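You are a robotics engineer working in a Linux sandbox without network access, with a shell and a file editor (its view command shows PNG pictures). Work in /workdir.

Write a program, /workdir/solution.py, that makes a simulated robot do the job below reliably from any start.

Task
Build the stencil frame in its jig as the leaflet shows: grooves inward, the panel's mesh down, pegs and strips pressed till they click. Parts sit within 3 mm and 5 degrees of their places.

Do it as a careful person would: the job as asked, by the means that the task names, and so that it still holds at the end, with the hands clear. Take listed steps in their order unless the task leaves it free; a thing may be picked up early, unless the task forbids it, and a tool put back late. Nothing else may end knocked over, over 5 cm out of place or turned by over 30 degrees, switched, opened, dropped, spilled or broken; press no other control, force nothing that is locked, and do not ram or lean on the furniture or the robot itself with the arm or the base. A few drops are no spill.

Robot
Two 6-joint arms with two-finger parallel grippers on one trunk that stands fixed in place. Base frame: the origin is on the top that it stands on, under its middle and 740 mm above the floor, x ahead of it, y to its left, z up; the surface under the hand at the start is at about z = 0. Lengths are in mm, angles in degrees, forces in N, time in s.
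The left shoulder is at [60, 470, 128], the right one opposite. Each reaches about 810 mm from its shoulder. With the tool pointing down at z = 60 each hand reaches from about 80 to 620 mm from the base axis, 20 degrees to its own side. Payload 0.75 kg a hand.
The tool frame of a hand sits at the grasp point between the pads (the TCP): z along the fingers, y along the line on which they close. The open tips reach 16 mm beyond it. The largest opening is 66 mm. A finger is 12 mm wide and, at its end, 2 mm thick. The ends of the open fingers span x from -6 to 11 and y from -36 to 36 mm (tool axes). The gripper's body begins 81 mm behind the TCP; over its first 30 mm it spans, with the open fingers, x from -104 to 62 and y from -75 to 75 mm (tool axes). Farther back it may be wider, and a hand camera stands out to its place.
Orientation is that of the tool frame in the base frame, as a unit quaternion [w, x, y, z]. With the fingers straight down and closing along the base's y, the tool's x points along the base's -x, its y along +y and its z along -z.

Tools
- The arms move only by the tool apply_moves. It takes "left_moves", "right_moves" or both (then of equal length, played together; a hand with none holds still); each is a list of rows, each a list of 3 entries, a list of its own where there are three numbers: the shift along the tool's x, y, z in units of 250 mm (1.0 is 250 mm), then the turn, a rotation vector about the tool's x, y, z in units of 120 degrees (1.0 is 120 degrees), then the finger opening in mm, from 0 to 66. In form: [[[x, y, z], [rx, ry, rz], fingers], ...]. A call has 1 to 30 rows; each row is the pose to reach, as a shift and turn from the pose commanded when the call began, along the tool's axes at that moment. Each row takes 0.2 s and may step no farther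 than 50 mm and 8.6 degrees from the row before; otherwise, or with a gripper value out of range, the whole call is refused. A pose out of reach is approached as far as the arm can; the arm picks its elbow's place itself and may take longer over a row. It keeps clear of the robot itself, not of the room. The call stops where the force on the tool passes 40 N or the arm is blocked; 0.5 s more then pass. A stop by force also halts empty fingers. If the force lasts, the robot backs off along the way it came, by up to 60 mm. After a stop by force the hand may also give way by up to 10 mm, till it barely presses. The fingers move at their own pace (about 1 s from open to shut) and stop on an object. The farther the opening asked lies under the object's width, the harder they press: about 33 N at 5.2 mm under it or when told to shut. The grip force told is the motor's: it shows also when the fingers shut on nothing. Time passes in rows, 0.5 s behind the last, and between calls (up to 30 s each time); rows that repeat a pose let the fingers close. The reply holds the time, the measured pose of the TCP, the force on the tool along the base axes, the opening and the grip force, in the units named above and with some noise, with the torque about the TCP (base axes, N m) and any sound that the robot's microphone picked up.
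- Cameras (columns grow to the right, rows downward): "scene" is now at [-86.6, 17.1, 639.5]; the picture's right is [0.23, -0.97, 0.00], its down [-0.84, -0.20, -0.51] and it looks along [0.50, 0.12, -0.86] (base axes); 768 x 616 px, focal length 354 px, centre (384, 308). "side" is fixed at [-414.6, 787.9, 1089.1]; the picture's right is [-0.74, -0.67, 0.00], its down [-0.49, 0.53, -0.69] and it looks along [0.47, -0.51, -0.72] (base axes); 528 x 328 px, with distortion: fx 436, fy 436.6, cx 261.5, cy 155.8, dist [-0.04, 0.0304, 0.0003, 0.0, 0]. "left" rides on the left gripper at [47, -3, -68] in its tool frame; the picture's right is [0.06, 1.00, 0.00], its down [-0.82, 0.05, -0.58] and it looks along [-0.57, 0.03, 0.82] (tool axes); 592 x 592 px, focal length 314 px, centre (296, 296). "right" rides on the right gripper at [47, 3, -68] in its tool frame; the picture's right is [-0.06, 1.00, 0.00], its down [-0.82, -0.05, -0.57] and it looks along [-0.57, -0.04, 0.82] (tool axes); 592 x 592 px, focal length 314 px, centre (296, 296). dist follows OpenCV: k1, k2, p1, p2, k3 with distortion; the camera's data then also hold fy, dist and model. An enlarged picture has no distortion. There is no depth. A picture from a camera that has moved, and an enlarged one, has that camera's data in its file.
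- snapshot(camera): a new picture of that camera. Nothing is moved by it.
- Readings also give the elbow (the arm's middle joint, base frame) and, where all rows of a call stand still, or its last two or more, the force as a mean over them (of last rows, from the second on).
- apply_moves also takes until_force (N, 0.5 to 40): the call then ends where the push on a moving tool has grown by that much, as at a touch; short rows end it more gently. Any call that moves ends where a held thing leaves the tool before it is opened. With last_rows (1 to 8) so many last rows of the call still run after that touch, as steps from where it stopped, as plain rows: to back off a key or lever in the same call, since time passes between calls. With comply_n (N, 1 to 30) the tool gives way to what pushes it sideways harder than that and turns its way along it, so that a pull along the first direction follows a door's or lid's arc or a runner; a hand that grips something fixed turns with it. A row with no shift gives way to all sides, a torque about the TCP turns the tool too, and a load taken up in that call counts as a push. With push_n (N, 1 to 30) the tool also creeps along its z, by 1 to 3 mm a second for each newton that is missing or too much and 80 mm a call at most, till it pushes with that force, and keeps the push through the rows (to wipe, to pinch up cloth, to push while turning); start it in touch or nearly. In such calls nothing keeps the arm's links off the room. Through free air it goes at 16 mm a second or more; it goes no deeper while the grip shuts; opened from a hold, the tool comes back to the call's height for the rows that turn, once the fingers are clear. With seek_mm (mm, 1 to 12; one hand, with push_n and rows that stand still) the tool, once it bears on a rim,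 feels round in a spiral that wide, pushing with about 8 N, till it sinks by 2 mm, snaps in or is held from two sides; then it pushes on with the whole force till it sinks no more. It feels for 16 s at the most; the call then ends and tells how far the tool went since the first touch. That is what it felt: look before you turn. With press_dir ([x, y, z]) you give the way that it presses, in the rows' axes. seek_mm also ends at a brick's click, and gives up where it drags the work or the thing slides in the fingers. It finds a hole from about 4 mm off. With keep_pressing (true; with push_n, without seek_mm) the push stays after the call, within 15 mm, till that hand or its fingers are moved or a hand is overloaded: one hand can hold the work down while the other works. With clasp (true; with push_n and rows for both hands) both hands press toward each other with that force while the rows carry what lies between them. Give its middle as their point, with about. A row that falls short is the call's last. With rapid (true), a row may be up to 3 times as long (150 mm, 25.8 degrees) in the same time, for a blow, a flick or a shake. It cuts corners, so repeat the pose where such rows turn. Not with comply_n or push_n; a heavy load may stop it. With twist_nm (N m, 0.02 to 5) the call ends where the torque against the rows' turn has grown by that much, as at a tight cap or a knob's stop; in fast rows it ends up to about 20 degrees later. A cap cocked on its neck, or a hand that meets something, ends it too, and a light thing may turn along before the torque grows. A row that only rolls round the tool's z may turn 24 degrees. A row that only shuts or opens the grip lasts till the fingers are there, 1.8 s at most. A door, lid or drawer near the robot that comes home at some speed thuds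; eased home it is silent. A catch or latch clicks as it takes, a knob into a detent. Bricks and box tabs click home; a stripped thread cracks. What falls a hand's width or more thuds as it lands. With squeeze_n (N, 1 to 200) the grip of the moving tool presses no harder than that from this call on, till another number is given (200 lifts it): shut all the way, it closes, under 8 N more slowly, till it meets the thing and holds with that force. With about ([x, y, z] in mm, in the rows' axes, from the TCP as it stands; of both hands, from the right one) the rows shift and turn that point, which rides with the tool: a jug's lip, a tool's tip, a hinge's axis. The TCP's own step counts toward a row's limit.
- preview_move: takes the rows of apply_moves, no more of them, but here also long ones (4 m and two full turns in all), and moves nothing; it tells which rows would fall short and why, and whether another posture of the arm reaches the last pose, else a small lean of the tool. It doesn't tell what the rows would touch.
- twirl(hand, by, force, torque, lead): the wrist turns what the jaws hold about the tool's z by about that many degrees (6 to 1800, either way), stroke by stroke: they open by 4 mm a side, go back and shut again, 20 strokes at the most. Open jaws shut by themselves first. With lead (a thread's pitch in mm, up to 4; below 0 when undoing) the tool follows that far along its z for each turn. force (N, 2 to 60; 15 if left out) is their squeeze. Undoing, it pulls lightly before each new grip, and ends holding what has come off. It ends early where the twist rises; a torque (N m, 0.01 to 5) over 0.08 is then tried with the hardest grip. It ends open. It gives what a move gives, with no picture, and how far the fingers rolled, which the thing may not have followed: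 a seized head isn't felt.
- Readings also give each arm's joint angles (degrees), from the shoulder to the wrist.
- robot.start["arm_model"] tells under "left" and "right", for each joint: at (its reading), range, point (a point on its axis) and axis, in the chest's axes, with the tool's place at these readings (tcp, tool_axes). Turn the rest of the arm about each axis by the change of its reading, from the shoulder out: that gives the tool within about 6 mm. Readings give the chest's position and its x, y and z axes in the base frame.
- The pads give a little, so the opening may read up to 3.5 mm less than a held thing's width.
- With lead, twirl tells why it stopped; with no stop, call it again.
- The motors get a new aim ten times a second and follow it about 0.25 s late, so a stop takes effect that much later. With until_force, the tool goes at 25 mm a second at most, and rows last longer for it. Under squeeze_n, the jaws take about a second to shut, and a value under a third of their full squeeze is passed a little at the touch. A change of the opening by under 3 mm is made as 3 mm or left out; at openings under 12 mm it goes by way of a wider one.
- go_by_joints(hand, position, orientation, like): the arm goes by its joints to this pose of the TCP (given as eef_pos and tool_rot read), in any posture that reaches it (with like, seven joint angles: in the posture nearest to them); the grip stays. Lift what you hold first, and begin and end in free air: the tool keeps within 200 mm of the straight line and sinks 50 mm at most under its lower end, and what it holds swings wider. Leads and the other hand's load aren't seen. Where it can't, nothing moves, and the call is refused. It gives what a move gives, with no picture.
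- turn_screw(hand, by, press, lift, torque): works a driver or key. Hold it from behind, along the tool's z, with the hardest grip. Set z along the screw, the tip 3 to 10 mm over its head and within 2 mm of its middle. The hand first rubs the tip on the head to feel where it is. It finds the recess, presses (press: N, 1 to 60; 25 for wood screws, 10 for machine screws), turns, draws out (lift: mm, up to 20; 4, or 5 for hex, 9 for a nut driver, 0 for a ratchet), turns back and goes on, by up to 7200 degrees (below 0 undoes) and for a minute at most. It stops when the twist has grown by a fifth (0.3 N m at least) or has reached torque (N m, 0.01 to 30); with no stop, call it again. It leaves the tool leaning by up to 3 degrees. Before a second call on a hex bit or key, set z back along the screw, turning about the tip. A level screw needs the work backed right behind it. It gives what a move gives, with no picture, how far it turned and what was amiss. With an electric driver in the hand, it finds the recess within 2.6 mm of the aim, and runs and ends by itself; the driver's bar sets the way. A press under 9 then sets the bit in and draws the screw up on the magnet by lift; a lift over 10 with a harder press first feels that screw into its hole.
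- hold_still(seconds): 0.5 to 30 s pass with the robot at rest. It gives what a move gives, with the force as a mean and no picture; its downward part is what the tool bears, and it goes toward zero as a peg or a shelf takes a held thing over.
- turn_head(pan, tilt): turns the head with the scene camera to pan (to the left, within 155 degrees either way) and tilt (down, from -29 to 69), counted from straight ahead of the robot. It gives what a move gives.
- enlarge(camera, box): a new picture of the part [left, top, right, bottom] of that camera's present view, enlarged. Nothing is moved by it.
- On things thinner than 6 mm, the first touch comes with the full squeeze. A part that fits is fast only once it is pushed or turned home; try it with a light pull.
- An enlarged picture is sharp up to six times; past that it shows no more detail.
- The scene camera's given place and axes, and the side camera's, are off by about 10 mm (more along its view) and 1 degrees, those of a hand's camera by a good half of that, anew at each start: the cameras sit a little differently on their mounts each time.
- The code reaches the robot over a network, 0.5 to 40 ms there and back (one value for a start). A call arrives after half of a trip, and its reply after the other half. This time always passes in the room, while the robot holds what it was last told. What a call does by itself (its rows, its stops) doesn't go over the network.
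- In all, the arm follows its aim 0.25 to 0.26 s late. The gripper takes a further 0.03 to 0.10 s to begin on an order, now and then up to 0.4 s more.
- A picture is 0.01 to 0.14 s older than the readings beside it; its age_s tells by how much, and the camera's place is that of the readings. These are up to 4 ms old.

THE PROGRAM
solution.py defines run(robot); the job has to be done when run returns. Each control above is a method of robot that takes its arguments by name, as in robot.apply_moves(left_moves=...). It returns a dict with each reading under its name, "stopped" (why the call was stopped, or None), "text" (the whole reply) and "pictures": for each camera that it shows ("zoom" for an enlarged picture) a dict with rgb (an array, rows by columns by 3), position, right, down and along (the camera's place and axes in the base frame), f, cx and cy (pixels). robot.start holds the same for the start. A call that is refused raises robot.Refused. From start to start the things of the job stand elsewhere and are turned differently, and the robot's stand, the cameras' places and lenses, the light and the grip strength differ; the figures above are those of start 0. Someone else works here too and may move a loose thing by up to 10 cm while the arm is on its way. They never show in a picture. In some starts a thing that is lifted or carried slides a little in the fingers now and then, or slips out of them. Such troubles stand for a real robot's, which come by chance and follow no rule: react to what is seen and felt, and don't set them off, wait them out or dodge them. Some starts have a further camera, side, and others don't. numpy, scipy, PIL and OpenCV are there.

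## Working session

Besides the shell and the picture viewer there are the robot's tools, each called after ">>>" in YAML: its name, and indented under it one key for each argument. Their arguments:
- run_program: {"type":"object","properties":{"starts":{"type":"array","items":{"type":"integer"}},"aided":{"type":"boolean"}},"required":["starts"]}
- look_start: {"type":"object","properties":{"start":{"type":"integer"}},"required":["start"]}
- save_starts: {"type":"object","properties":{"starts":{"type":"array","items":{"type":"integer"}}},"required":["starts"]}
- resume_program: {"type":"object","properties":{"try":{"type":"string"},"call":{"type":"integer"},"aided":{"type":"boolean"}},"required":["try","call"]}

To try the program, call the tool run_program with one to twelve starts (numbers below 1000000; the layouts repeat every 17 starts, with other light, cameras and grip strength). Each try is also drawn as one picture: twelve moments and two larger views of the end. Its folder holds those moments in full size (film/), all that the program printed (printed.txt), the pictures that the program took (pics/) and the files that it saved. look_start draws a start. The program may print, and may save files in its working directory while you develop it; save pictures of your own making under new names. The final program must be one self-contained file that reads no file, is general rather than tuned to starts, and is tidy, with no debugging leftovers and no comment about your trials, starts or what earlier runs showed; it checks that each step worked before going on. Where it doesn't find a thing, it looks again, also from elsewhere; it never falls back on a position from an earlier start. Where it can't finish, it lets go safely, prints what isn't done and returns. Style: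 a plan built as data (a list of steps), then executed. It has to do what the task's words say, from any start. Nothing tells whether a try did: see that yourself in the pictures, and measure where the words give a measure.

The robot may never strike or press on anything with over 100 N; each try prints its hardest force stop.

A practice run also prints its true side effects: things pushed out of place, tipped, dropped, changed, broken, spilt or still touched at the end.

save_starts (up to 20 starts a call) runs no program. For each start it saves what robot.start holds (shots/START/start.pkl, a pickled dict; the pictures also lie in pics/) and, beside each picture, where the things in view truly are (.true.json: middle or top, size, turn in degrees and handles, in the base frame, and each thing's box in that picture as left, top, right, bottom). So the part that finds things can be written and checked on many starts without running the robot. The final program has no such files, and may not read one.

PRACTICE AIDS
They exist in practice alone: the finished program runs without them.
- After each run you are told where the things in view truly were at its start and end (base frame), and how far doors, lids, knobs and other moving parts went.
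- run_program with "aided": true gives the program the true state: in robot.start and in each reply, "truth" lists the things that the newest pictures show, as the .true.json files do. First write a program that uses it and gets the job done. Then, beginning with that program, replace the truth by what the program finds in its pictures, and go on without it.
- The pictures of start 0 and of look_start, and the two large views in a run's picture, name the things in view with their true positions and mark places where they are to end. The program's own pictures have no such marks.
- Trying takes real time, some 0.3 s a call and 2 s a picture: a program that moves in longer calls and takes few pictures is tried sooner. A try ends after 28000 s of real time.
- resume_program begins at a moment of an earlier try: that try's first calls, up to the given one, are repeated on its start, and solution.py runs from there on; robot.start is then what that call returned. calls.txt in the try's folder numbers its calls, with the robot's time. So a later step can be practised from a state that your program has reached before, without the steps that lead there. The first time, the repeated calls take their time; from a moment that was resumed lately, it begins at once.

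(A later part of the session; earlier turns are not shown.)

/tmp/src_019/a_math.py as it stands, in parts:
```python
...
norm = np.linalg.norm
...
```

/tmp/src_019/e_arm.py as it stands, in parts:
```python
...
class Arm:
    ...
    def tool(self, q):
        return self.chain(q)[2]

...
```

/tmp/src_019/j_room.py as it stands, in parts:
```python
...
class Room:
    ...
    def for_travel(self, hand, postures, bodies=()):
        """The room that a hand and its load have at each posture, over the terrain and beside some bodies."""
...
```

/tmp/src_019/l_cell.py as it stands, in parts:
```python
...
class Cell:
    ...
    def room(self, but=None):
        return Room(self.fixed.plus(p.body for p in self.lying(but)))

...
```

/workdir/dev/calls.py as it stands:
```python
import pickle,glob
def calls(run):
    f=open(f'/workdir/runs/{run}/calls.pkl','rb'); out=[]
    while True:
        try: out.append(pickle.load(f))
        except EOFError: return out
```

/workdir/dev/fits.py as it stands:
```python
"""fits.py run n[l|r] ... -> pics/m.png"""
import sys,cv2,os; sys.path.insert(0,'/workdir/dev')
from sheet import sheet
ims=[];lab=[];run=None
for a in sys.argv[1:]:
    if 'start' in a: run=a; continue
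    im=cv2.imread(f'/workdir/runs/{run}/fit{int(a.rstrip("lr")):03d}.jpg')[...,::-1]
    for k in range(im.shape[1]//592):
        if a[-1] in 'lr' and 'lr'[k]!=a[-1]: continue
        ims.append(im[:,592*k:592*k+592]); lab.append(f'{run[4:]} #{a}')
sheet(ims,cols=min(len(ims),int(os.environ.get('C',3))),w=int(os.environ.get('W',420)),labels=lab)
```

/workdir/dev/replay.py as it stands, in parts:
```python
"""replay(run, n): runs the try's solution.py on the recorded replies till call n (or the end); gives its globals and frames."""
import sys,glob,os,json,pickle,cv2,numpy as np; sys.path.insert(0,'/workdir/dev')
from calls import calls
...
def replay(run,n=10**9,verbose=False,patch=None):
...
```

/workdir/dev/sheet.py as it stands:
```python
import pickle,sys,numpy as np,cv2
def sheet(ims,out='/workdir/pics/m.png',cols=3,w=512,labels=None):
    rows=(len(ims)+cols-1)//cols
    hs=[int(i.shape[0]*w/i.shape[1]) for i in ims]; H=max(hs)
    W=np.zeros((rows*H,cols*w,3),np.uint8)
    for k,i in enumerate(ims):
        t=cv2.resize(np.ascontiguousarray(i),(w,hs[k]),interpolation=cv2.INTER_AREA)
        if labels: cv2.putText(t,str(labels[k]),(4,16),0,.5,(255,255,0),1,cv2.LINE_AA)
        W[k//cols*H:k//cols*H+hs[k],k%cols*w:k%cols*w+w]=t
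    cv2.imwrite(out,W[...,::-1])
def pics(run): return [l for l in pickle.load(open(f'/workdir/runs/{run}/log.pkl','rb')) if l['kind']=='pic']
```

View /workdir/runs/019_start25/film.png

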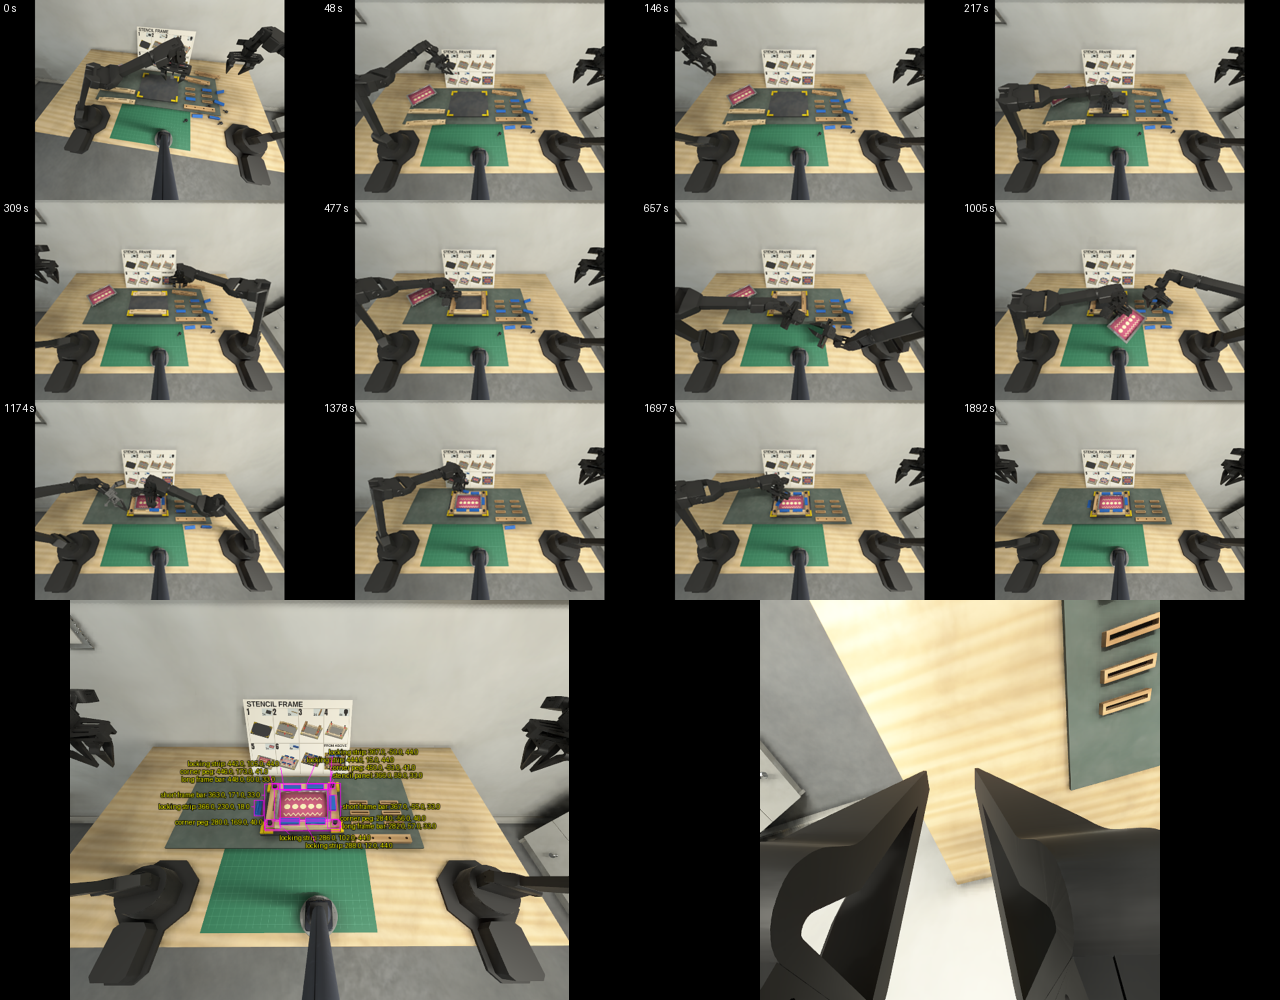

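```bash
cd /workdir && sed -n '402,436p' runs/019_start25/out.txt | cut -c1-170; sed -n '402,436p' runs/019_start25/out.txt | grep -o "#[0-9]*@" | tr -d '#@' | tail -4 | tr '\n' ' '; cat src/n_watch.py
```

```text
    fit [ 0.08  0.61 -0.76 -0.49  0.03  0.71] [(151, 0.77)] cam 0.0 #98@809
  plan left inf 9.7 5 [('left', 23.5, 36), ('right', 23.0, 180)]
    fit [ 0.28  0.05 -0.15  0.05 -0.14  0.18] [(151, 0.87), (220, 0.63)] cam 0.37 #99@817
    reach 0.19 [ 0.19 -0.03 -0.07  0.12  0.16 -0.08]
    close 23.0 21.8 33.2
    fit [-0.85  0.03  0.76 -0.1  -0.24  0.19] [(220, 0.76), (168, 0.72)] cam 0.64 #100@824
  plan right inf 5.12 5 [('right', 21.8, 180), ('left', 23.0, 0)]
    fit [-0.01  0.12 -0.06 -0.4  -0.06 -0.06] [(220, 0.73), (130, 0.79)] cam 0.45 #101@834
    reach 0.58 [-0.34 -0.36 -0.58 -0.25 -0.06 -0.27]
    close 23.0 21.8 33.1
    fit [-0.54  0.22  0.37 -0.7  -0.76  0.25] [(84, 0.89), (220, 0.72)] cam 0.55 #102@841
  plan left 1.4 1.4 5 [('left', 21.8, 1)]
    fit [ 0.07  0.17 -0.15 -0.04 -0.26  0.35] [(85, 0.97), (135, 0.7)] cam 0.69 #103@851
    hover 0.53 [ 0.08  0.25 -0.54 -0.22 -0.07  0.26]
    enter -0.54 [ 0.77  0.2   8.46 -0.24 -0.29  0.3 ] [0.81 0.18]
    holes [0. 0.]
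    push left 5 [0.73 0.13 4.2 ] [4.2, -5.3, 13.7] False
    push left 9 [0.62 0.12 4.19] [5.9, -5.0, 21.2] False
    push left 13 [0.53 0.16 4.1 ] [10.4, -7.4, 26.9] False
    push left 17 [0.53 0.18 4.15] [4.4, -4.2, 30.7] False
    push left 21 [0.53 0.19 4.24] [5.4, -5.5, 33.2] False
  STOP 860 stopped in row 3 (left hand): the force on the tool passed its limit at 40 N (the readings are 
    push left 25 [0.9  0.13 3.5 ] [5.1, -2.8, 4.6] False
    fit [ 0.03 -0.04 -0.43 -0.46 -0.46  0.17] [(85, 0.98), (133, 0.75)] cam 0.98 #104@864
    hover 1.01 [-0.42  0.27 -0.02  0.22  0.18 -0.11]
    enter -1.57 [-0.23  0.28  7.43  0.13  0.31  0.12] [-0.28  0.32]
    holes [0. 0.]
    push left 5 [-0.42  0.27  3.32] [6.1, -6.7, 17.6] False
    push left 9 [-0.46  0.28  3.3 ] [-1.1, 0.6, 17.3] False
    push left 13 [-0.57  0.28  3.32] [3.9, -2.3, 23.5] False
    push left 17 [-0.55  0.31  3.43] [6.3, -5.2, 29.3] False
    push left 21 [-0.66  0.29  3.34] [6.0, -3.8, 34.7] False
  STOP 873 stopped in row 4 (left hand): the force on the tool passed its limit at 40 N (the readings are 
    push left 25 [-0.2  0.3  2.7] [-2.9, 2.8, 2.8] False
    fit [ 0.03  0.04 -0.54  0.11 -0.05  0.17] [(84, 0.97), (132, 0.74)] cam 0.3 #105@877
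102 103 104 105 # ---------------------------------------------------------------- close looks with the hands' cameras

CAMERA_DOUBT = (0.6, 0.6, 0.6, 0.15, 0.15, 0.15)
IN_FINGERS = np.array([3, 0.5, 3, 3, 8, 1.5])       # how far a part may be from where it is thought to be held
ON_ITS_OWN = np.array([2, 2, 3, 4, 4, 3])           # the same for one that has been let go
CLEARLY_SEEN = {'long bar': 0.65, 'short bar': 0.65, 'panel': 0.65, 'strip': 0.65, 'peg': 0.6}


def bars_in_jig(cell, but=None):
    return [p for p in cell.seated() if p is not but and p.kind in BARS]


def place_of(cell, kind, index, makers=None):
    """A place, moved along with the bars that make it."""
    at = PLACES[kind][index]
    bars = [p for p in bars_in_jig(cell) if p.kind in (makers or MADE_BY[kind])]
    if kind in SMALL:
        bars = [min(bars, key=lambda p: p.shape.distance(carry(inverse(p.pose), at[None, :3, 3]))[0])]
    steps = np.array([gap(at, bar.pose @ inverse(PLACES[bar.kind][bar.place]) @ at) for bar in bars] or [np.zeros(6)])
    step = steps.mean(0) * (1, 1, 0, 0, 0, 1)
    if kind == 'short bar':
        step[5] = -math.degrees((steps[0, 0] - steps[1, 0]) / (bars[0].pose[1, 3] - bars[1].pose[1, 3]))
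    return nudged(at, step)


class Look:
    """Pictures of one part by one or both hands, fitted together with the jig and the bars in it."""

    def __init__(self, cell, part, hands, zoom=1):
        self.part, self.hands = part, hands
        self.views = [hand.picture(zoom if i else 1) for i, hand in enumerate(hands)]
        for hand, view in zip(hands, self.views):
            view.hiding += [(shape, inverse(view.camera) @ at, 2.0) for shape, at in cell.other(hand).gripper()]
        by_jig = np.abs(hands[0].tool[:2, 3]).max() < 170 and hands[0].tool[2, 3] < 125
        self.marks = [CORNERS, JIG] if by_jig else []
        self.bars = bars_in_jig(cell, part) if by_jig else []
        self.others = [p.body for p in cell.lying(part) if p not in self.bars and norm(p.pose[:2, 3]) < 300]

    def arrange(self, x, guess, pivot, held):
        """The poses of the part, the cameras and the bars for some parameters."""
        count = 6 + 6 * len(self.views)
        cameras = [nudged(view.camera, step) for view, step in zip(self.views, x[6:count].reshape(-1, 6))]
        at = pivot @ nudged(ORIGIN, x[:6]) @ inverse(pivot) @ guess
        bars = [nudged(bar.pose, np.array([a, b, 0, 0, 0, c])) for bar, (a, b, c) in zip(self.bars, x[count:].reshape(-1, 3))]
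        return cameras[0] @ inverse(self.views[0].camera) @ at if held else at, cameras, bars

    def fit(self, guess, pivot, doubt, reach, held):
        """The share of the part's edges that are found near a guess, and the poses that go with it."""
        def layout(x):
            at, cameras, bars = self.arrange(x, guess, pivot, held)
            things = [(self.part.shape, at)] + [(b.shape, p) for b, p in zip(self.bars, bars)] + [(s, ORIGIN) for s in self.marks]
            entries = []
            for view, eye in zip(self.views, inverse(np.array(cameras))):
                seen = [(shape, eye @ p, 0.5) for shape, p in things + self.others]
                entries += [(view, *seen[i][:2], seen[:i] + seen[i + 1:] + view.hiding) for i in range(len(things))]
            return entries

        x, _, traces = solve(layout, np.r_[doubt, CAMERA_DOUBT * len(self.views), (0.7, 0.7, 0.4) * len(self.bars)], reach)
        own = traces[::len(traces) // len(self.views)]
        say('    fit', x[:6], [(t.count, round(support([t]), 2)) for t in own], 'cam', np.abs(x[6:9]).max(), show(traces))
        return (support(own) * min(1, sum(t.count for t in own) / 30), *self.arrange(x, guess, pivot, held))

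    def best(self, guesses, pivot, doubt, held):
        """Tries guesses till one fits well, and keeps what the best of them tells. Gives its score."""
        fits = []
        for guess, reach in guesses:
            fits.append(self.fit(guess, pivot, doubt, reach, held))
            if fits[-1][0] > CLEARLY_SEEN[self.part.kind]:
                break
        score, at, cameras, bars = max(fits, key=lambda fit: fit[0])
        self.frames = {hand: view.camera @ inverse(camera) for hand, view, camera in zip(self.hands, self.views, cameras)}
        if score > SURE[self.part.kind] * 0.8:
            self.part.pose = at
            for bar, moved in zip(self.bars, bars):
                bar.pose = moved
        return score


def watch_held(cell, hand, helper=None, grips=(), zoom=1):
    """Measures how a part lies in the fingers. Gives, for each hand, the move from true poses to those to send it to."""
    part = hand.held
    look = Look(cell, part, [hand] + [helper] * bool(helper), zoom)
    pivot = hand.tool @ pose(at=PINCH)
    guesses = [(hand.tool @ inverse(grip), 2.5) for grip in (hand.grip, *grips)]
    guesses += [(pivot @ pose(rot_y(angle)) @ inverse(pivot) @ guesses[0][0], 6) for angle in (0, 14, -14, 30, -30)]
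    if look.best(guesses, pivot, IN_FINGERS, True) <= SURE[part.kind] * 0.8:
        raise Trouble(f'the {part.kind} is not in the fingers as it should be')
    hand.grip = inverse(look.frames[hand] @ part.pose) @ hand.tool
    return look.frames


def watch_seated(cell, part, hands):
    """Measures where a part has come to lie in the frame."""
    guesses = [(part.pose, 2.5), (part.pose, 6), (shifted(part.pose, 6 * UP), 8)]
    if Look(cell, part, hands).best(guesses, part.pose, ON_ITS_OWN, False) <= SURE[part.kind] * 0.8:
        raise Trouble(f'the {part.kind} is not to be seen in its place')


def watch_lying(cell, hand, part):
    """Measures from close by where a loose part lies."""
    view, bodies, ground = hand.picture(), cell.bodies(part), cell.ground(part)
    cell.sight(hand, [view], 2.5)
    seen = rated(part.kind, part.pose, [view], bodies, 4, ground)
    if seen.score < 0.75 and part.kind != 'panel':
        others = outline_guesses(view, part.kind, part.pose[:3, 3], bodies) if part.kind in SMALL else rolled(part.pose)
        seen = best_of(part.kind, [seen.pose] + others, [view], bodies, ground)
    seen = or_freely(seen, part.pose, [view], bodies, 4)
    say('    lying', part.kind, gap(part.pose, seen.pose), seen.score, show(fit_pose(part.shape, seen.pose, [view], bodies, .3, [.01] * 6)[1]))
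    if seen.score < SURE[part.kind] or any(seen.overlaps(p) for p in cell.lying(part)):
        cell.parts.remove(part)
        cell.phantoms.append(part)
        raise Trouble(f'a {part.kind} is no longer where it was')
    part.pose = min(seen.pose @ alike(part.kind), key=lambda at: norm(gap(at, part.pose)[3:]))


def viewpoint(cell, helper, hand, posture, point):
    """A posture from which one hand's camera sees, from the side, a point under the other hand; or None."""
    rng, count = np.random.default_rng(3), 3000
    cameras = np.tile(ORIGIN, (count, 1, 1))
    cameras[:, :3, :3] = (rotations(2, rng.uniform(0, 360, count)) @ rotations(1, rng.uniform(115, 150, count))
                          @ rotations(2, rng.uniform(0, 360, count)))
    sight, reach, tool = cameras[:, :3, 2], rng.uniform(150, 330, count), hand.arm.tool(posture)
    cameras[:, :3, 3] = point - sight * reach[:, None]
    postures = helper.arm.joints(cameras @ inverse(helper.arm.mount))
    own = unit(point - (tool @ hand.arm.mount)[:3, 3])
    costs = reach / 90 + 4 * (sight @ own) ** 2 - 1.5 * sight[:, 2] + np.where(joint_room(postures) > 8, 0, np.inf)
    order = np.argsort(costs + np.abs(postures - helper.q).max(1) / 150)[:min(np.isfinite(costs).sum(), 300)]
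    shapes = [shape for shape, _ in hand.gripper()]
    bodies = [(shape, tool @ back(way)) for shape in shapes for way in (-10, STAND_BACK)] + [(hand.held.shape, tool @ inverse(hand.grip))]
    order = order[(cell.room().for_travel(helper, postures[order], bodies) > 28) & (arms_apart(helper, postures[order], hand, posture) > 140)]
    marks = carry(inverse(tool), point + np.array([(x, y, z) for x in (-4, 4) for y in (-4, 4) for z in (-5, 6)]))
    for i in order:
        if hand.held.kind not in SMALL or not any(shape.hides(marks, carry(inverse(tool), cameras[i, :3, 3]), 1).any() for shape in shapes):
            return postures[i]
    return None
```

```bash
cd /workdir && C=4 W=450 python3 dev/fits.py 019_start25 103 105; grep -h "^    enter\|^    push.* 5 \[\|^    level" runs/019_start{3,19,23,28}/out.txt | awk '/enter/{e=$0} /push/{if(e!=""){print e; e=""}}' | cut -c1-90 | head -0
```

```text
(no output)
```

View /workdir/pics/m.png

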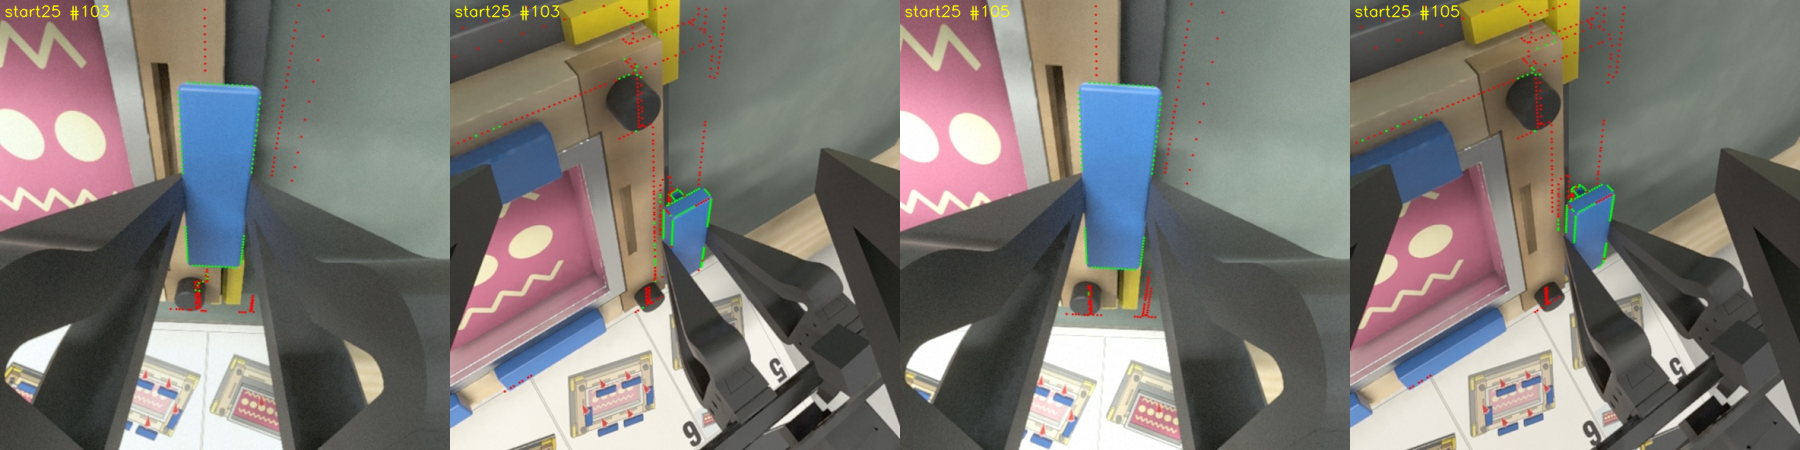

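```bash
cd /workdir && cat > dev/routes.py <<'E'
"""routes.py RUN: replays a try and prints the travels that pass close to things"""
import sys; sys.path.insert(0,'/workdir/dev')
from replay import *
np.set_printoptions(precision=0,suppress=True,linewidth=200)
def patch(G):
    route=G['route']
    def r(hand,goal,room,bodies,*a):
        rows=route(hand,goal,room,bodies,*a)
        if rows is not None:
            c=room.for_travel(hand,np.vstack([hand.q,rows])); t=hand.arm.tool(np.vstack([hand.q,rows]))[:,:3,3]
            far=(np.linalg.norm(t-t[0],axis=1)>40)&(np.linalg.norm(t-t[-1],axis=1)>40)
            if far.any() and c[far].min()<10 or min(c[0],c[-1])<-10: print(hand.robot.n,hand.name,hand.held and hand.held.kind,'ends',c[[0,-1]],'mid',c[far].min(initial=99).round(),t[0],t[-1],flush=True)
        return rows
    G['route']=r
replay(sys.argv[1],int(sys.argv[2]) if len(sys.argv)>2 else 10**9,patch=patch)
E
export OMP_NUM_THREADS=1; (timeout 560 python3 dev/routes.py 019_start29 > /tmp/r29.txt 2>&1 &); timeout 560 python3 dev/routes.py 019_start25 860; echo; cat /tmp/r29.txt | cut -c1-150; grep "fit" runs/019_start25/out.txt | sed -n '72,84p' | cut -c1-140
```

```text
calibrate the left arm: the left camera cannot make out the jig
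seat peg 3: something is in the way of the fingers
seat peg 3: the fingers missed a peg
801 left None ends [  27.25 -679.78] mid -1.0 [-46.86  76.08  94.32] [ 234.91 -217.68   69.61]

press peg 4 till it clicks: the right arm found no clear way
seat strip 4: the right arm cannot go that way
seat strip 5: something is in the way of the fingers
seat strip 5: the fingers missed a strip
seat strip 6: something is in the way of the fingers
seat strip 6: something is in the way of the fingers
seat strip 6: the right arm found no clear way
seat strip 6: the right arm found no clear way
seat strip 6: it found no way there; nothing moved
seat strip 6: it found no way there; nothing moved
seat strip 6: it found no way there; nothing moved
seat strip 6: it found no way there; nothing moved
seat strip 6: it found no way there; nothing moved
Not done: seat strip 6; press strip 6 till it clicks; clear the hands and look the frame over
    fit [ 0.41  0.16 -0.21 -2.47 -0.18 -0.08] [(85, 0.95), (205, 0.42)] cam 0.6 #88@772
    fit [ 0.41  0.16 -0.21 -2.47 -0.18 -0.07] [(85, 0.96), (205, 0.42)] cam 0.6 #89@772
    fit [  0.41   0.16  -0.22  -2.48 -14.16   0.23] [(85, 0.96), (205, 0.43)] cam 0.6 #90@772
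    fit [ 0.41  0.16 -0.21 -2.49 13.81 -0.38] [(85, 0.96), (205, 0.43)] cam 0.6 #91@772
    fit [  0.5   -0.2    2.12   2.91 -21.89   0.22] [(85, 0.66), (201, 0.13)] cam 1.45 #92@772
    fit [ 3.13  0.74  1.19 -1.3  11.1  -0.67] [(86, 0.51), (201, 0.12)] cam 1.54 #93@772
    fit [ 0.03  0.14 -0.22  1.87  0.1   0.46] [(84, 0.94), (189, 0.62)] cam 0.93 #94@782
    fit [ 0.01  0.04 -0.   -0.37  0.11  0.16] [(84, 0.94), (118, 0.69)] cam 0.77 #95@790
    fit [-1.39 -0.31  4.6  -2.21  0.38  1.33] [(129, 0.53)] cam 0.0 #97@809
    fit [ 0.08  0.61 -0.76 -0.49  0.03  0.71] [(151, 0.77)] cam 0.0 #98@809
    fit [ 0.28  0.05 -0.15  0.05 -0.14  0.18] [(151, 0.87), (220, 0.63)] cam 0.37 #99@817
    fit [-0.85  0.03  0.76 -0.1  -0.24  0.19] [(220, 0.76), (168, 0.72)] cam 0.64 #100@824
    fit [-0.01  0.12 -0.06 -0.4  -0.06 -0.06] [(220, 0.73), (130, 0.79)] cam 0.45 #101@834
```

```bash
cd /workdir && cat src/k_grasp.py src/m_plan.py; sed -n 1,45p src/f_terrain.py
```

```text
# ---------------------------------------------------------------- ways of holding the parts

PINCH = np.array([3.5, 0, 11])      # the middle of the pads' ends, in the tool's axes
STAND_BACK = 55                     # a gripper comes and goes along its fingers for so many mm
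X, Y, Z = np.eye(3)


def bar_pinches(reach):
    places = list(itertools.product(range(-reach, reach + 1, 25), (1, -1)))
    return ([((x, 0, -side), Y, -side * Z, 45, 34, abs(x) / 50) for x, side in places]
            + [((x, 8 * side, 0), Z, -side * Y, 45, 20, 1 + abs(x) / 50) for x, side in places])


# Where the pads meet, the axis they close along, the way they come, how far that may lean, width, cost.
PINCHES = {
    'long bar': bar_pinches(75),
    'short bar': bar_pinches(50),
    'panel': [((x, 64.25, 7), Y, -Z, 45, 10.5, abs(x) / 50) for x in (-60, -30, 0, 30, 60)]
    + [((94.25, y, 7), X, -Z, 45, 10.5, 1 + abs(y) / 50) for y in (-30, 0, 30)],
    'peg': [((0, 0, 9.5), Y, -Z, 120, 18, 0), ((0, 0, -8), Y, Z, 120, 7.8, 0.3), ((2, 0, -7), Y, -X, 30, 7.8, 1.5),
            ((10, 0, 9), Z, -X, 0, 12, 2), ((1, 0, 0), Z, -X, 0, 30, 2.5)],
    'strip': [((x, 0, z), Y, -Z, 60, 23, abs(x) / 30 + (z - 5.5) / 2) for x in (-22, -11, 0, 11, 22) for z in (5.5, 7.5)]
    + [((x, 0, 1.5), Y, Z, 60, 23, 0.5 + abs(x) / 30) for x in (-22, 0, 22)]
    + [((x, 0, -5.5), Y, Z, 45, 5.2, 1 + abs(x) / 30) for x in (-18, 0, 18)]
    + [((x, 10, 4.5), Z, -Y, 30, 8, 1 + abs(x) / 30) for x in (-22, -11, 0, 11, 22)]}
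SYMMETRY = {'long bar': 1, 'short bar': 1, 'panel': 2, 'strip': 2, 'peg': 24}       # turns about z that change nothing


def back(distance):
    """A move of the tool backward along its fingers."""
    return pose(at=(0, 0, -distance))


def alike(kind):
    return np.array([pose(rot_z(360 * i / SYMMETRY[kind])) for i in range(SYMMETRY[kind])])


def grippers_apart(tools, opening, other_opening):
    """The room between a gripper at each of some poses and another one at the origin; palms count as larger."""
    room = apart(tools, opening, [(PALM, ORIGIN)]).min(0) - 8
    fingers, palm = apart(tools, opening, [(fingers_at(round(other_opening) * 10), ORIGIN)])
    return np.min([room, fingers, palm - 8], 0)


class Grasps:
    """The tool's poses in a part's frame by which it can be held; those that its symmetry makes alike are adjacent."""

    def __init__(self, kind):
        shape, rows = SHAPES[kind], []
        for place, axis, way, lean, width, cost in PINCHES[kind]:
            for angle, spin in itertools.product(range(-lean, lean + 1, 15), (0,) if kind == 'peg' and lean > 90 else (0, 180)):
                grip = pose(np.c_[np.cross(axis, way), axis, way] @ rot_y(angle) @ rot_z(spin), place) @ pose(at=-PINCH)
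                skin = carry(inverse(grip), shape.skin(4))
                if PALM.distance(skin).min() > 8 and fingers_at(round(width) * 10 + 60).distance(skin).min() > 0.9:
                    rows += [(turned @ grip, width, cost) for turned in alike(kind)]
        self.kind = kind
        self.grips, self.widths, self.costs = (np.array(column) for column in zip(*rows))

    def hold(self, hand, index):
        return Hold(hand, self.grips[index], self.widths[index], self.widths[index] + TAKING_ROOM, None)

    def best_alike(self, costs):
        copies = SYMMETRY[self.kind]
        return np.repeat(costs.reshape(-1, copies).min(1), copies)


GRASPS = {kind: Grasps(kind) for kind in KIT}


def strain(arm, tools):
    """A cost for coming near the limits of the joints, at some poses and on the way there."""
    spare = np.minimum(joint_room(arm.joints(tools)), joint_room(arm.joints(tools @ back(STAND_BACK))) + 3)
    return np.where(spare > 5, 10 / np.clip(spare, 5, 25), np.inf)


def standing(hand, tools, widths, room):
    """The cost of having the gripper at each of some poses near the table, and how far it may open there."""
    costs = strain(hand.arm, tools) + 5 * (1 + tools[:, 2, 2])
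    costs[(tools[:, 2, 2] > -0.4) | (joint_room(hand.arm.joints(shifted(tools, 35 * UP))) < 1)] = np.inf
    openings = np.zeros(len(tools))
    for width in np.unique(widths):
        index = np.flatnonzero(np.isfinite(costs) & (widths == width))
        index = index[room.for_fingers(tools[index], width, 1) > 0.7]
        over = room.for_arm(hand.arm, hand.arm.joints(tools[index]))
        index, extra = index[over > 5], 15 / np.minimum(over[over > 5], 30)
        for side, margin, penalty in ((7, 4, 0), (5, 2, 1), (3.5, 1, 3)):
            height = room.for_fingers(tools[index], width + 2 * side, margin)
            fit = height > 0.7
            openings[index[fit]] = width + 2 * side
            costs[index[fit]] += extra[fit] + penalty + 1.5 / np.minimum(height[fit], 3)
            index, extra = index[~fit], extra[~fit]
    return np.where(openings > 0, costs, np.inf), openings


def arms_apart(hand, postures, other, other_postures):
    """The distance between the middle lines of both forearms and wrists."""
    def line(arm, q):
        elbow, wrist, tool = arm.chain(q)
        palm = tool[..., :3, 3] - 110 * tool[..., :3, 2]
        return np.stack([elbow + (wrist - elbow) * s for s in (0, 0.25, 0.5, 0.75, 1)] + [palm], -2)
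    return norm(line(hand.arm, postures)[..., None, :] - line(other.arm, other_postures)[..., None, :, :], axis=-1).min((-1, -2))


@functools.lru_cache(maxsize=None)
def meeting_poses():
    """Poses for a part between the hands, low over the mat, in the base's frame."""
    rng = np.random.default_rng(2)
    turns = np.vstack([Rotation.random(4000, rng).as_matrix(),
                       [turn(np.r_[rng.normal(0, 12, 2), 0]) @ rot_z(rng.uniform(0, 360)) for _ in range(1500)]])
    return np.array([pose(rot, rng.uniform((170, -70, 90), (330, 70, 230))) for rot in turns])


def meeting(kind, giver, grip, taker, next_grip, room):
    """The best pose at which one hand can take a part from the other, or None."""
    poses = giver.arm.base @ meeting_poses()
    costs = meeting_poses()[:, :3, 3] @ (0.008, 0, 0.015) + (1 - poses[:, 2, 2]) * {'panel': 12, 'peg': 0}.get(kind, 1)
    for hand, at in ((giver, grip), (taker, next_grip)):
        tools = poses @ at
        costs = costs + 2 * strain(hand.arm, tools) + 2 * (1 + tools[:, 2, 2]) ** 2
    for at in poses[np.argsort(costs)[:min(np.isfinite(costs).sum(), 60)]]:
        first, second = (hand.arm.joints(at @ g @ np.array([ORIGIN, back(STAND_BACK)])) for hand, g in ((giver, grip), (taker, next_grip)))
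        if (min(room.for_arm(giver.arm, first).min(), room.for_arm(taker.arm, second).min(),
                room.wider(12).clearance(carry(at, SHAPES[kind].skin(10)))) > 35
                and arms_apart(giver, first[0], taker, second[0]) > 115):
            return at
    return None


Hold = collections.namedtuple('Hold', 'hand grip width opening at')     # at: the part's pose when it is taken
HAND_OVER = 3.0     # the cost of passing a part to the other hand
TAKING_ROOM = 12    # how much wider than the part the fingers open for it


def wrists_apart(grips, next_grips):
    return norm((grips @ back(110))[..., :3, 3] - (next_grips @ back(110))[..., :3, 3], axis=-1)


def passing(grips, widths, next_grips, next_widths, least=2.5):
    """For pairs of grips, the cost of passing a part from the first to the second."""
    seen, wrists = inverse(grips) @ next_grips, wrists_apart(grips, next_grips)
    widths, next_widths = np.broadcast_arrays(widths, next_widths)
    room = np.where(wrists > 120 + 4 * least, np.inf, 0)
    for a, b in set(zip(widths, next_widths)):
        for mine, theirs, stand in ((a, b + TAKING_ROOM, 0), (a + TAKING_ROOM, b, 0), (a, b + TAKING_ROOM, 25)):
            live = (room > least) & (widths == a) & (next_widths == b)
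            tools = seen[live] @ back(stand)
            room[live] = np.min([room[live], grippers_apart(tools, theirs, mine), grippers_apart(inverse(tools), mine, theirs)], 0)
    return np.where(room > least, HAND_OVER + 6 / np.clip(room, 2, 12) + ramp(wrists, 180, 130), np.inf)


def two_holds(grasps, starts, taker, finish, limit):
    """Chains of holds in which the other hand takes the part and seats it, the cheapest first."""
    grips, widths = np.array([h.grip for _, h in starts]), np.array([h.width for _, h in starts])
    costs = np.array([c for c, _ in starts])[:, None] + finish + grasps.costs
    costs[wrists_apart(grips[:, None], grasps.grips) < 130] = np.inf
    order = np.argsort(costs, axis=None)[:min((costs < limit - HAND_OVER).sum(), 6000)]
    for first in range(0, len(order), 400):
        a, b = np.unravel_index(order[first:first + 400], costs.shape)
        totals = costs[a, b] + passing(grips[a], widths[a], grasps.grips[b], grasps.widths[b])
        for k in np.argsort(totals)[:min((totals < limit).sum(), 25)]:
            yield totals[k], [starts[a[k]][1], grasps.hold(taker, b[k])]


def three_holds(grasps, starts, helper, finish, limit):
    """Chains of holds in which the other hand takes the part and gives it back, the cheapest first."""
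    def row(grip, width):
        return passing(grip, width, grasps.grips, grasps.widths) + grasps.costs / 2

    ends = finish + grasps.costs
    if starts[0][0] + ends.min() + 2 * HAND_OVER + 1 < limit:
        lasts = np.argsort(ends[::SYMMETRY[grasps.kind]])[:5] * SYMMETRY[grasps.kind]
        firsts = starts[:2] + list({h.width: (c, h) for c, h in starts[:1:-1]}.values())
        onward = grasps.best_alike(np.min([row(grasps.grips[i], grasps.widths[i]) + ends[i] for i in lasts], 0))
        totals = np.array([c + row(h.grip, h.width) + onward for c, h in firsts])
        for k in np.argsort(totals, axis=None)[:min((totals < limit).sum(), 25)]:
            a, b = np.unravel_index(k, totals.shape)
            yield totals[a, b], [firsts[a][1], grasps.hold(helper, b)]


def chain_of_holds(kind, starts, finish, hands, room):
    """The cost of the cheapest way to a place from one of some first holds, and its first one or two holds.

    starts lists a cost, the cost of seating from there and a hold; finish has that cost for each hand and grasp.
    """
    best = min(((cost + seating, [hold]) for cost, seating, hold in starts), key=lambda way: way[0], default=(np.inf, None))
    best = best if np.isfinite(best[0]) else (np.inf, None)
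    for chains, (giver, taker) in itertools.product((two_holds, three_holds), (hands, hands[::-1])):
        own = sorted(((cost, hold) for cost, _, hold in starts if hold.hand is giver), key=lambda start: start[0])
        for total, (first, second) in chains(GRASPS[kind], own, taker, finish[taker if chains is two_holds else giver], best[0]) if own else ():
            at = meeting(kind, giver, first.grip, taker, second.grip, room)
            if at is not None:
                best = total, [first, second._replace(at=at)]
                break
    return best
# ---------------------------------------------------------------- where the parts go, and by which hands

LET_GO = {'long bar': 1.3, 'short bar': 1.3, 'peg': 5, 'panel': 10, 'strip': 3}     # height over its place at which a part is left


def free_places(cell, kind):
    return [i for i in cell.open_places(kind) if not any(Part(kind, PLACES[kind][i]).overlaps(p) for p in cell.loose())]


def seating(cell, kind, hand, grips, widths, room):
    """For each free place and each grip, the cost of setting the part down there and the opening to let it go."""
    return {i: standing(hand, shifted(PLACES[kind][i], LET_GO[kind] * UP) @ grips, widths, room) for i in free_places(cell, kind)}


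def finishing(cell, kind, room):
    """For each hand and grasp, the least cost of seating a part."""
    grasps, out = GRASPS[kind], {}
    for hand in cell.hands:
        costs = [costs for costs, _ in seating(cell, kind, hand, grasps.grips, grasps.widths, room).values()]
        out[hand] = grasps.best_alike(np.min(costs + [np.inf + grasps.costs], 0))
    return out


def racked(at):
    return at[2, 2] > 0.9 and norm(at[:2, 3] - RACK_SLOTS, axis=1).min() < 6


def attitudes(part):
    """The poses by which a part may be taken, with their costs: a tilted strip rights itself between the pads."""
    at = part.pose
    if part.kind == 'peg':
        axis = at[:3, 2]
        level = unit(np.cross(UP if abs(axis[2]) < 0.9 else X, axis))
        return [(pose(np.c_[np.cross(level, axis), level, axis], at[:3, 3]), 0)]
    rolls = (0, 10, -10, 20, -20) if part.kind == 'strip' and not racked(at) else (0,)
    return [(at @ pose(at=4.5 * Z) @ pose(rot_x(roll)) @ pose(at=-4.5 * Z), abs(roll) / 5) for roll in rolls]


def first_holds(cell, part):
    """The cost, the number of the grasp and the hold for each way of picking a part up; shuffled where that has failed."""
    grasps, room, out = GRASPS[part.kind], cell.room(part), []
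    poses, extras = zip(*attitudes(part))
    for hand in cell.hands:
        costs, openings = np.moveaxis([standing(hand, at @ grasps.grips, grasps.widths, room) for at in poses], 1, 0)
        costs = costs + np.array(extras)[:, None] + grasps.costs
        costs += cell.mishaps_near(part) * (cell.rng.uniform(0, 2) + cell.rng.uniform(0, 2, len(grasps.costs)))
        out += [(costs[k, i], i, Hold(hand, grasps.grips[i], grasps.widths[i], openings[k, i], poses[k]))
                for i, k in enumerate(costs.argmin(0)) if np.isfinite(costs[k, i])]
    return out


def plan_pick(cell, part, onward):
    """The first hold on a lying part: one from which it can go on to a place, if that is wanted and possible."""
    room, firsts = cell.room(part), first_holds(cell, part)
    if not firsts:
        raise Trouble(f'there is no way to take a {part.kind}')
    if onward:
        finish = finishing(cell, part.kind, room)
        cost, holds = chain_of_holds(part.kind, [(c, finish[hold.hand][i], hold) for c, i, hold in firsts], finish, cell.hands, room)
        say('  pick', part.kind, part.pose[:3, 3], 'tilt', angle_between(part.pose[:3, 2], UP), 'cost', cost, [(h.hand.name, float(h.width), float(h.opening), round(angle_between((h.at @ h.grip)[:3, 2], -UP))) for h in holds or ()])
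        if holds:
            return holds[0]
    return min(firsts, key=lambda first: first[0])[2]


def covered(cell, part):
    """Whether another part lies on this one."""
    return cell.room(part).terrain.clearance(carry(part.pose, part.shape.skin(5))) < -4 and any(
        other.pose[2, 3] > part.pose[2, 3] + 2 and other.touches(part, 2) for other in cell.loose())


def next_part(cell, kind):
    """The part to take next: any that strays in the jig, else the easiest of a kind, else one that is in its way."""
    def effort(part):
        return min((cost for cost, _, _ in first_holds(cell, part)), default=np.inf) + 6 * covered(cell, part) + 3 * cell.mishaps_near(part)

    strays = [p for p in cell.loose() if (np.abs(carry(p.pose, p.shape.skin(10))[:, :2]) < (131, 101)).all(1).any()]
    for parts in (strays, cell.loose(kind)):
        efforts = [effort(p) for p in parts]
        if np.isfinite(efforts).any():
            return parts[np.argmin(efforts)]
    nearest = [p for p in cell.loose() if any(p is not w and p.touches(w, 25) for w in cell.loose(kind)) and np.isfinite(effort(p))]
    if not nearest:
        raise Trouble(f'there is no way to take a {kind}')
    return min(nearest, key=effort)


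def resting_place(cell, hand):
    """A pose of the tool, and an opening, at which the part in a hand can be let go just over a bare spot of the table."""
    part, room, rng, count = hand.held, cell.room(), cell.rng, 6000
    turns = np.array([rot_z(yaw) @ RESTING[part.kind][i] @ rot_z(roll * (part.kind == 'peg')) @ hand.grip[:3, :3] for yaw, roll, i
                      in zip(*rng.uniform(0, 360, (2, count)), rng.integers(len(RESTING[part.kind]), size=count))])
    turns[::2] = Rotation.from_rotvec(rng.normal(0, 0.3, (count // 2, 3))).as_matrix() @ turns[::2]
    tools = np.tile(ORIGIN, (count, 1, 1))
    tools[:, :3, :3], tools[:, :3, 3] = turns, carry(cell.base, rng.uniform((130, -400, 0), (560, 400, 0), (count, 3)))
    tools = tools[tools[:, 2, 2] < -0.4]
    skins = carry(tools @ inverse(hand.grip), part.shape.skin(8))
    under = room.terrain.clearance(skins)
    lift = np.maximum(1.5 - under, 1 - room.for_fingers(tools, hand.width + 14, 4))
    bare = (room.wider(35).clearance(skins) > under - 1) & (skins[..., 2].min(1) - under < BOARD_TOP + 1)
    tools, fall = shifted(tools, lift[:, None] * UP)[bare], (under + lift)[bare]
    costs, openings = standing(hand, tools, np.full(len(tools), hand.width), room)
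    poses = tools @ inverse(hand.grip)
    costs += fall / 2 + np.array([oddness(part.kind, at) for at in poses]) / 3 + 3 * (poses[:, 2, 2] < 0.9) * (part.kind != 'peg')
    costs += norm(carry(inverse(cell.base), poses[:, :3, 3])[:, :2] - (300, 0), axis=1) / 150
    if not np.isfinite(costs).any():
        raise Trouble(f'there is no room to put a {part.kind} down')
    return tools[costs.argmin()], openings[costs.argmin()]
# ---------------------------------------------------------------- what stands on the table

class Terrain:
    """The height of everything on the table, for each square millimetre of the jig's frame."""

    CORNER, CELLS = np.array([-900, -560]), np.array([1800, 980])

    def __init__(self, height=None):
        self.height = np.zeros(self.CELLS, np.float32) if height is None else height

    def _column(self, solid, at):
        """The cells under a solid, and its top over each; NaN beside it."""
        corners = carry(at, solid.corners)[:, :2] - self.CORNER
        low = np.clip(np.floor(corners.min(0)), 0, self.CELLS).astype(int)
        high = np.clip(np.ceil(corners.max(0)), 0, self.CELLS).astype(int)
        x, y = np.ogrid[low[0]:high[0], low[1]:high[1]]
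        x, y = x + self.CORNER[0] + 0.5, y + self.CORNER[1] + 0.5
        top, bottom = np.inf, -np.inf
        for a, b, c, d in solid.planes @ inverse(at):
            level = -(a * x + b * y + d) / math.copysign(max(abs(c), 1e-6), c)
            top, bottom = (np.minimum(top, level), bottom) if math.copysign(1, c) > 0 else (top, np.maximum(bottom, level))
        return self.height[low[0]:high[0], low[1]:high[1]], np.where(top >= bottom, top, np.nan)

    def plus(self, bodies):
        """This terrain with more shapes, each at its pose, on it."""
        out = Terrain(self.height.copy())
        for shape, at in bodies:
            for solid in shape.solids:
                cells, top = out._column(solid, at)
                np.fmax(cells, top, out=cells, casting='unsafe')
            for hollow in shape.hollows if at[2, 2] > 0.9 else ():
                cells, top = out._column(hollow, at)
                cells[~np.isnan(top)] = carry(at, hollow.corners)[:, 2].min()
        return out

    def grown(self, margin):
        """This terrain with everything so much wider to all sides; narrower for a margin below 0."""
        size = 2 * abs(margin) + 1
        form = cv2.getStructuringElement(cv2.MORPH_ELLIPSE if size < 10 else cv2.MORPH_RECT, (size, size))
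        return Terrain((cv2.dilate if margin > 0 else cv2.erode)(self.height, form))

    def clearance(self, points):
        """How high the nearest of some points, or of each row of points, is over the terrain."""
        x = np.clip(points[..., 0] - self.CORNER[0], 0, self.CELLS[0] - 1).astype(np.intp)
        y = np.clip(points[..., 1] - self.CORNER[1], 0, self.CELLS[1] - 1).astype(np.intp)
```

```bash
cd /workdir && sed -n 1,62p src/h_survey.py; sed -n '79,99p' src/c_parts.py; grep -n "def distance" -A12 src/b_shape.py; grep -n "def skin" -A12 src/b_shape.py; grep -n "STATION\|BOARD\|RACKS\|BACKDROP" src/i_find.py src/h_survey.py | cut -c1-170
```

```text
# ---------------------------------------------------------------- finding the station

def stitched(tiles):
    """One picture out of enlarged parts of the same view."""
    f = tiles[0]['f']
    starts = [-np.array([t['cx'], t['cy']]) * f / t['f'] for t in tiles]
    low = np.floor(np.min(starts, 0))
    size = np.ceil(np.max([s + np.array(t['rgb'].shape[1::-1]) * f / t['f'] for s, t in zip(starts, tiles)], 0) - low)
    rgb = np.zeros((int(size[1]), int(size[0]), 3), np.uint8)
    for start, tile in zip(starts, tiles):
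        scale = f / tile['f']
        shift = start - low + (scale - 1) / 2
        warp = np.array([[scale, 0, shift[0]], [0, scale, shift[1]]])
        cv2.warpAffine(tile['rgb'], warp, rgb.shape[1::-1], rgb, cv2.INTER_LINEAR, cv2.BORDER_TRANSPARENT)
    axes = {key: np.mean([t[key] for t in tiles], 0) for key in ('position', 'right', 'down', 'along')}
    return dict(axes, rgb=rgb, f=f, cx=-low[0], cy=-low[1])


def blobs(mask, least):
    """The pixels, as columns and rows, of each patch of a mask that has at least so many."""
    count, labels, stats, _ = cv2.connectedComponentsWithStats(mask.astype(np.uint8))
    for i in range(1, count):
        x, y, w, h, area = stats[i]
        if area >= least:
            yield np.argwhere(labels[y:y + h, x:x + w] == i)[:, ::-1] + (x, y)


def fit_camera(view, others, reach, sigma=(20, 20, 20, 3, 3, 3)):
    """The camera's pose in the jig's frame, its covariance and the traces, from the station's edges."""
    def layout(x):
        back = inverse(nudged(view.camera, x))
        around = [(shape, back @ at, 1.5) for shape, at in others] + view.hiding
        return [(view, shape, back, around + [(s, back, 0.5) for s in STATION[:3] if s is not shape]) for shape in STATION]
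    x, covariance, traces = solve(layout, sigma, reach)
    return nudged(view.camera, x), covariance, traces


def aimed(view):
    """The view's camera, moved so that the jig's corners fall on the yellow in its picture."""
    tops = CORNERS.skin(6)[CORNERS.skin(6)[:, 2] > 31]
    yellow = cv2.GaussianBlur(np.maximum(view.evidence('yellow'), 0), (0, 0), 3)
    yellow = cv2.copyMakeBorder(yellow, 1, 1, 1, 1, cv2.BORDER_CONSTANT)
    shifts, tried = np.array(list(itertools.product(range(-75, 76, 3), repeat=2))), []
    for roll, ahead in itertools.product(range(-9, 10, 2), (-24, -8, 8, 24)):
        camera = view.camera @ pose(rot_z(roll), (0, 0, ahead))
        pixels = view.project(carry(inverse(camera), tops))
        column, row = np.moveaxis(np.clip(pixels + shifts[:, None] + 1, 0, view.size + 1).astype(int), -1, 0)
        scores = yellow[row, column].sum(1) * (1 - (roll / 50) ** 2 - (ahead / 150) ** 2)
        right, down = np.degrees(shifts[scores.argmax()] / view.f)
        tried.append((scores.max(), camera @ pose(turn((down, -right, 0)))))
    return max(tried, key=lambda t: t[0])[1]


def find_station(picture):
    """The poses of the robot's base and of the picture's camera in the jig's frame, or None."""
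    view = View(picture)
    patches = [view.on_level(p, 30) for p in blobs(view.evidence('yellow') > 0, (view.f / 70) ** 2)]
    spots = np.array([p.mean(0) for p in patches if 30 < np.ptp(p, axis=0).max() < 90]).reshape(-1, 3)
    wanted = np.array([(x * 128, y * 101, 30) for x in (1, -1) for y in (1, -1)])
    guesses = []
    for a, b in itertools.permutations(spots, 2):
        if abs(norm(a - b) - 2 * math.hypot(128, 101)) < 25:
RACK_SLOTS = list(itertools.product((235, 355), (-75, -28, 19)))
SHAPES = {'long bar': make_long_bar(), 'short bar': make_short_bar(), 'panel': make_panel(),
          'peg': make_peg(), 'strip': make_strip()}
PLACES = {'long bar': [pose(rot_z(180), (0, 83.3, 33)), pose(at=(0, -83.3, 33))],
          'short bar': [pose(rot_z(90), (113, 0, 33)), pose(rot_z(-90), (-113, 0, 33))],
          'peg': [pose(at=(x, y, 40)) for x in (113, -113) for y in (83, -83)],
          'panel': [pose(at=(0, 0, 33))],
          'strip': [pose(at=(x, y, 42.5)) for x in (45, -45) for y in (83.3 - SLOT_Y, SLOT_Y - 83.3)]
          + [pose(rot_z(90), (x, 0, 42.5)) for x in (113 - SLOT_Y, SLOT_Y - 113)]}
CORNERS, RACKS = make_corners(), make_racks()
JIG = Shape([block(-146, 146, -116, 116, BOARD_TOP, FLOOR, bevel=0.8)], colour='black', step=8)
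BOARD = Shape([block(-440, 440, -165, 165, 0, BOARD_TOP, bevel=0.8)], step=12)
STATION = (CORNERS, RACKS, JIG, BOARD)
LEAFLET = Solid(outline(-215, 215, 177, 380, 0), outline(-215, 215, 332, 380, 265), edged=False)
WALL = Solid(outline(-800, 800, 372, 400, 0), outline(-800, 800, 372, 400, 900), edged=False)
BACKDROP = Shape([LEAFLET, WALL], motley=[LEAFLET, WALL])
PALM = Shape([block(-22, 27, -76, 76, -112, -72), block(27, 63, -13, 13, -90, -58), block(-104, -22, -33, 33, -130, -81),
              block(-36, 36, -36, 36, -230, -112)], step=50)
PEDESTALS = Shape([drum(0, 0, 56, 0, 60)] + [drum(60, y, radius, 0, top) for y in (-470, 470)
                                             for radius, top in ((120, 10), (80, 78), (42, 170))], colour='black')
POLE = Shape([drum(-20, 0, 55, 60, 900)])
102:    def distance(self, points):
103-        """A lower bound of each point's distance from the shape; below 0 inside."""
104-        return (self.planes[..., :3] @ points.T + self.planes[..., 3:]).max(1).min(0)
105-
106-    def hides(self, points, eye, grow):
107-        """Which points the shape, grown by so many mm, hides from the eye."""
108-        start = self.planes[..., :3] @ points.T + self.planes[..., 3:] - grow
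109-        end = (self.planes[..., :3] @ eye + self.planes[..., 3] - grow)[..., None]
110-        cut = start / np.where(np.abs(start - end) < 1e-9, 1e-9, start - end)
111-        enter = np.where(start > 0, np.where(end > 0, 2, cut), 0).max(1)
112-        leave = np.where((end > 0) & (start <= 0), cut, 1).min(1)
113-        return (enter < leave).any(0)
97:    def skin(self, step):
98-        """Points along all edges of the solids, about a step apart."""
99-        points = np.vstack([np.linspace(a, b, int(norm(b - a) / step) + 2) for s in self.solids for a, b in s.wires])
100-        return points[np.unique(np.floor(points / (0.5 * step) + 0.31), axis=0, return_index=True)[1]]
101-
102-    def distance(self, points):
103-        """A lower bound of each point's distance from the shape; below 0 inside."""
104-        return (self.planes[..., :3] @ points.T + self.planes[..., 3:]).max(1).min(0)
105-
106-    def hides(self, points, eye, grow):
107-        """Which points the shape, grown by so many mm, hides from the eye."""
108-        start = self.planes[..., :3] @ points.T + self.planes[..., 3:] - grow
109-        end = (self.planes[..., :3] @ eye + self.planes[..., 3] - grow)[..., None]
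src/h_survey.py:33:        return [(view, shape, back, around + [(s, back, 0.5) for s in STATION[:3] if s is not shape]) for shape in STATION]
src/h_survey.py:79:    spots = np.array([(x, y, BOARD_TOP) for x in range(-430, 431, 10) for y in range(-155, 156, 10) if max(abs(x) - 30, abs(y)) > 135])
src/h_survey.py:86:    ratios = seen / seen[:, 1:2] / BOARD_COLOUR
```

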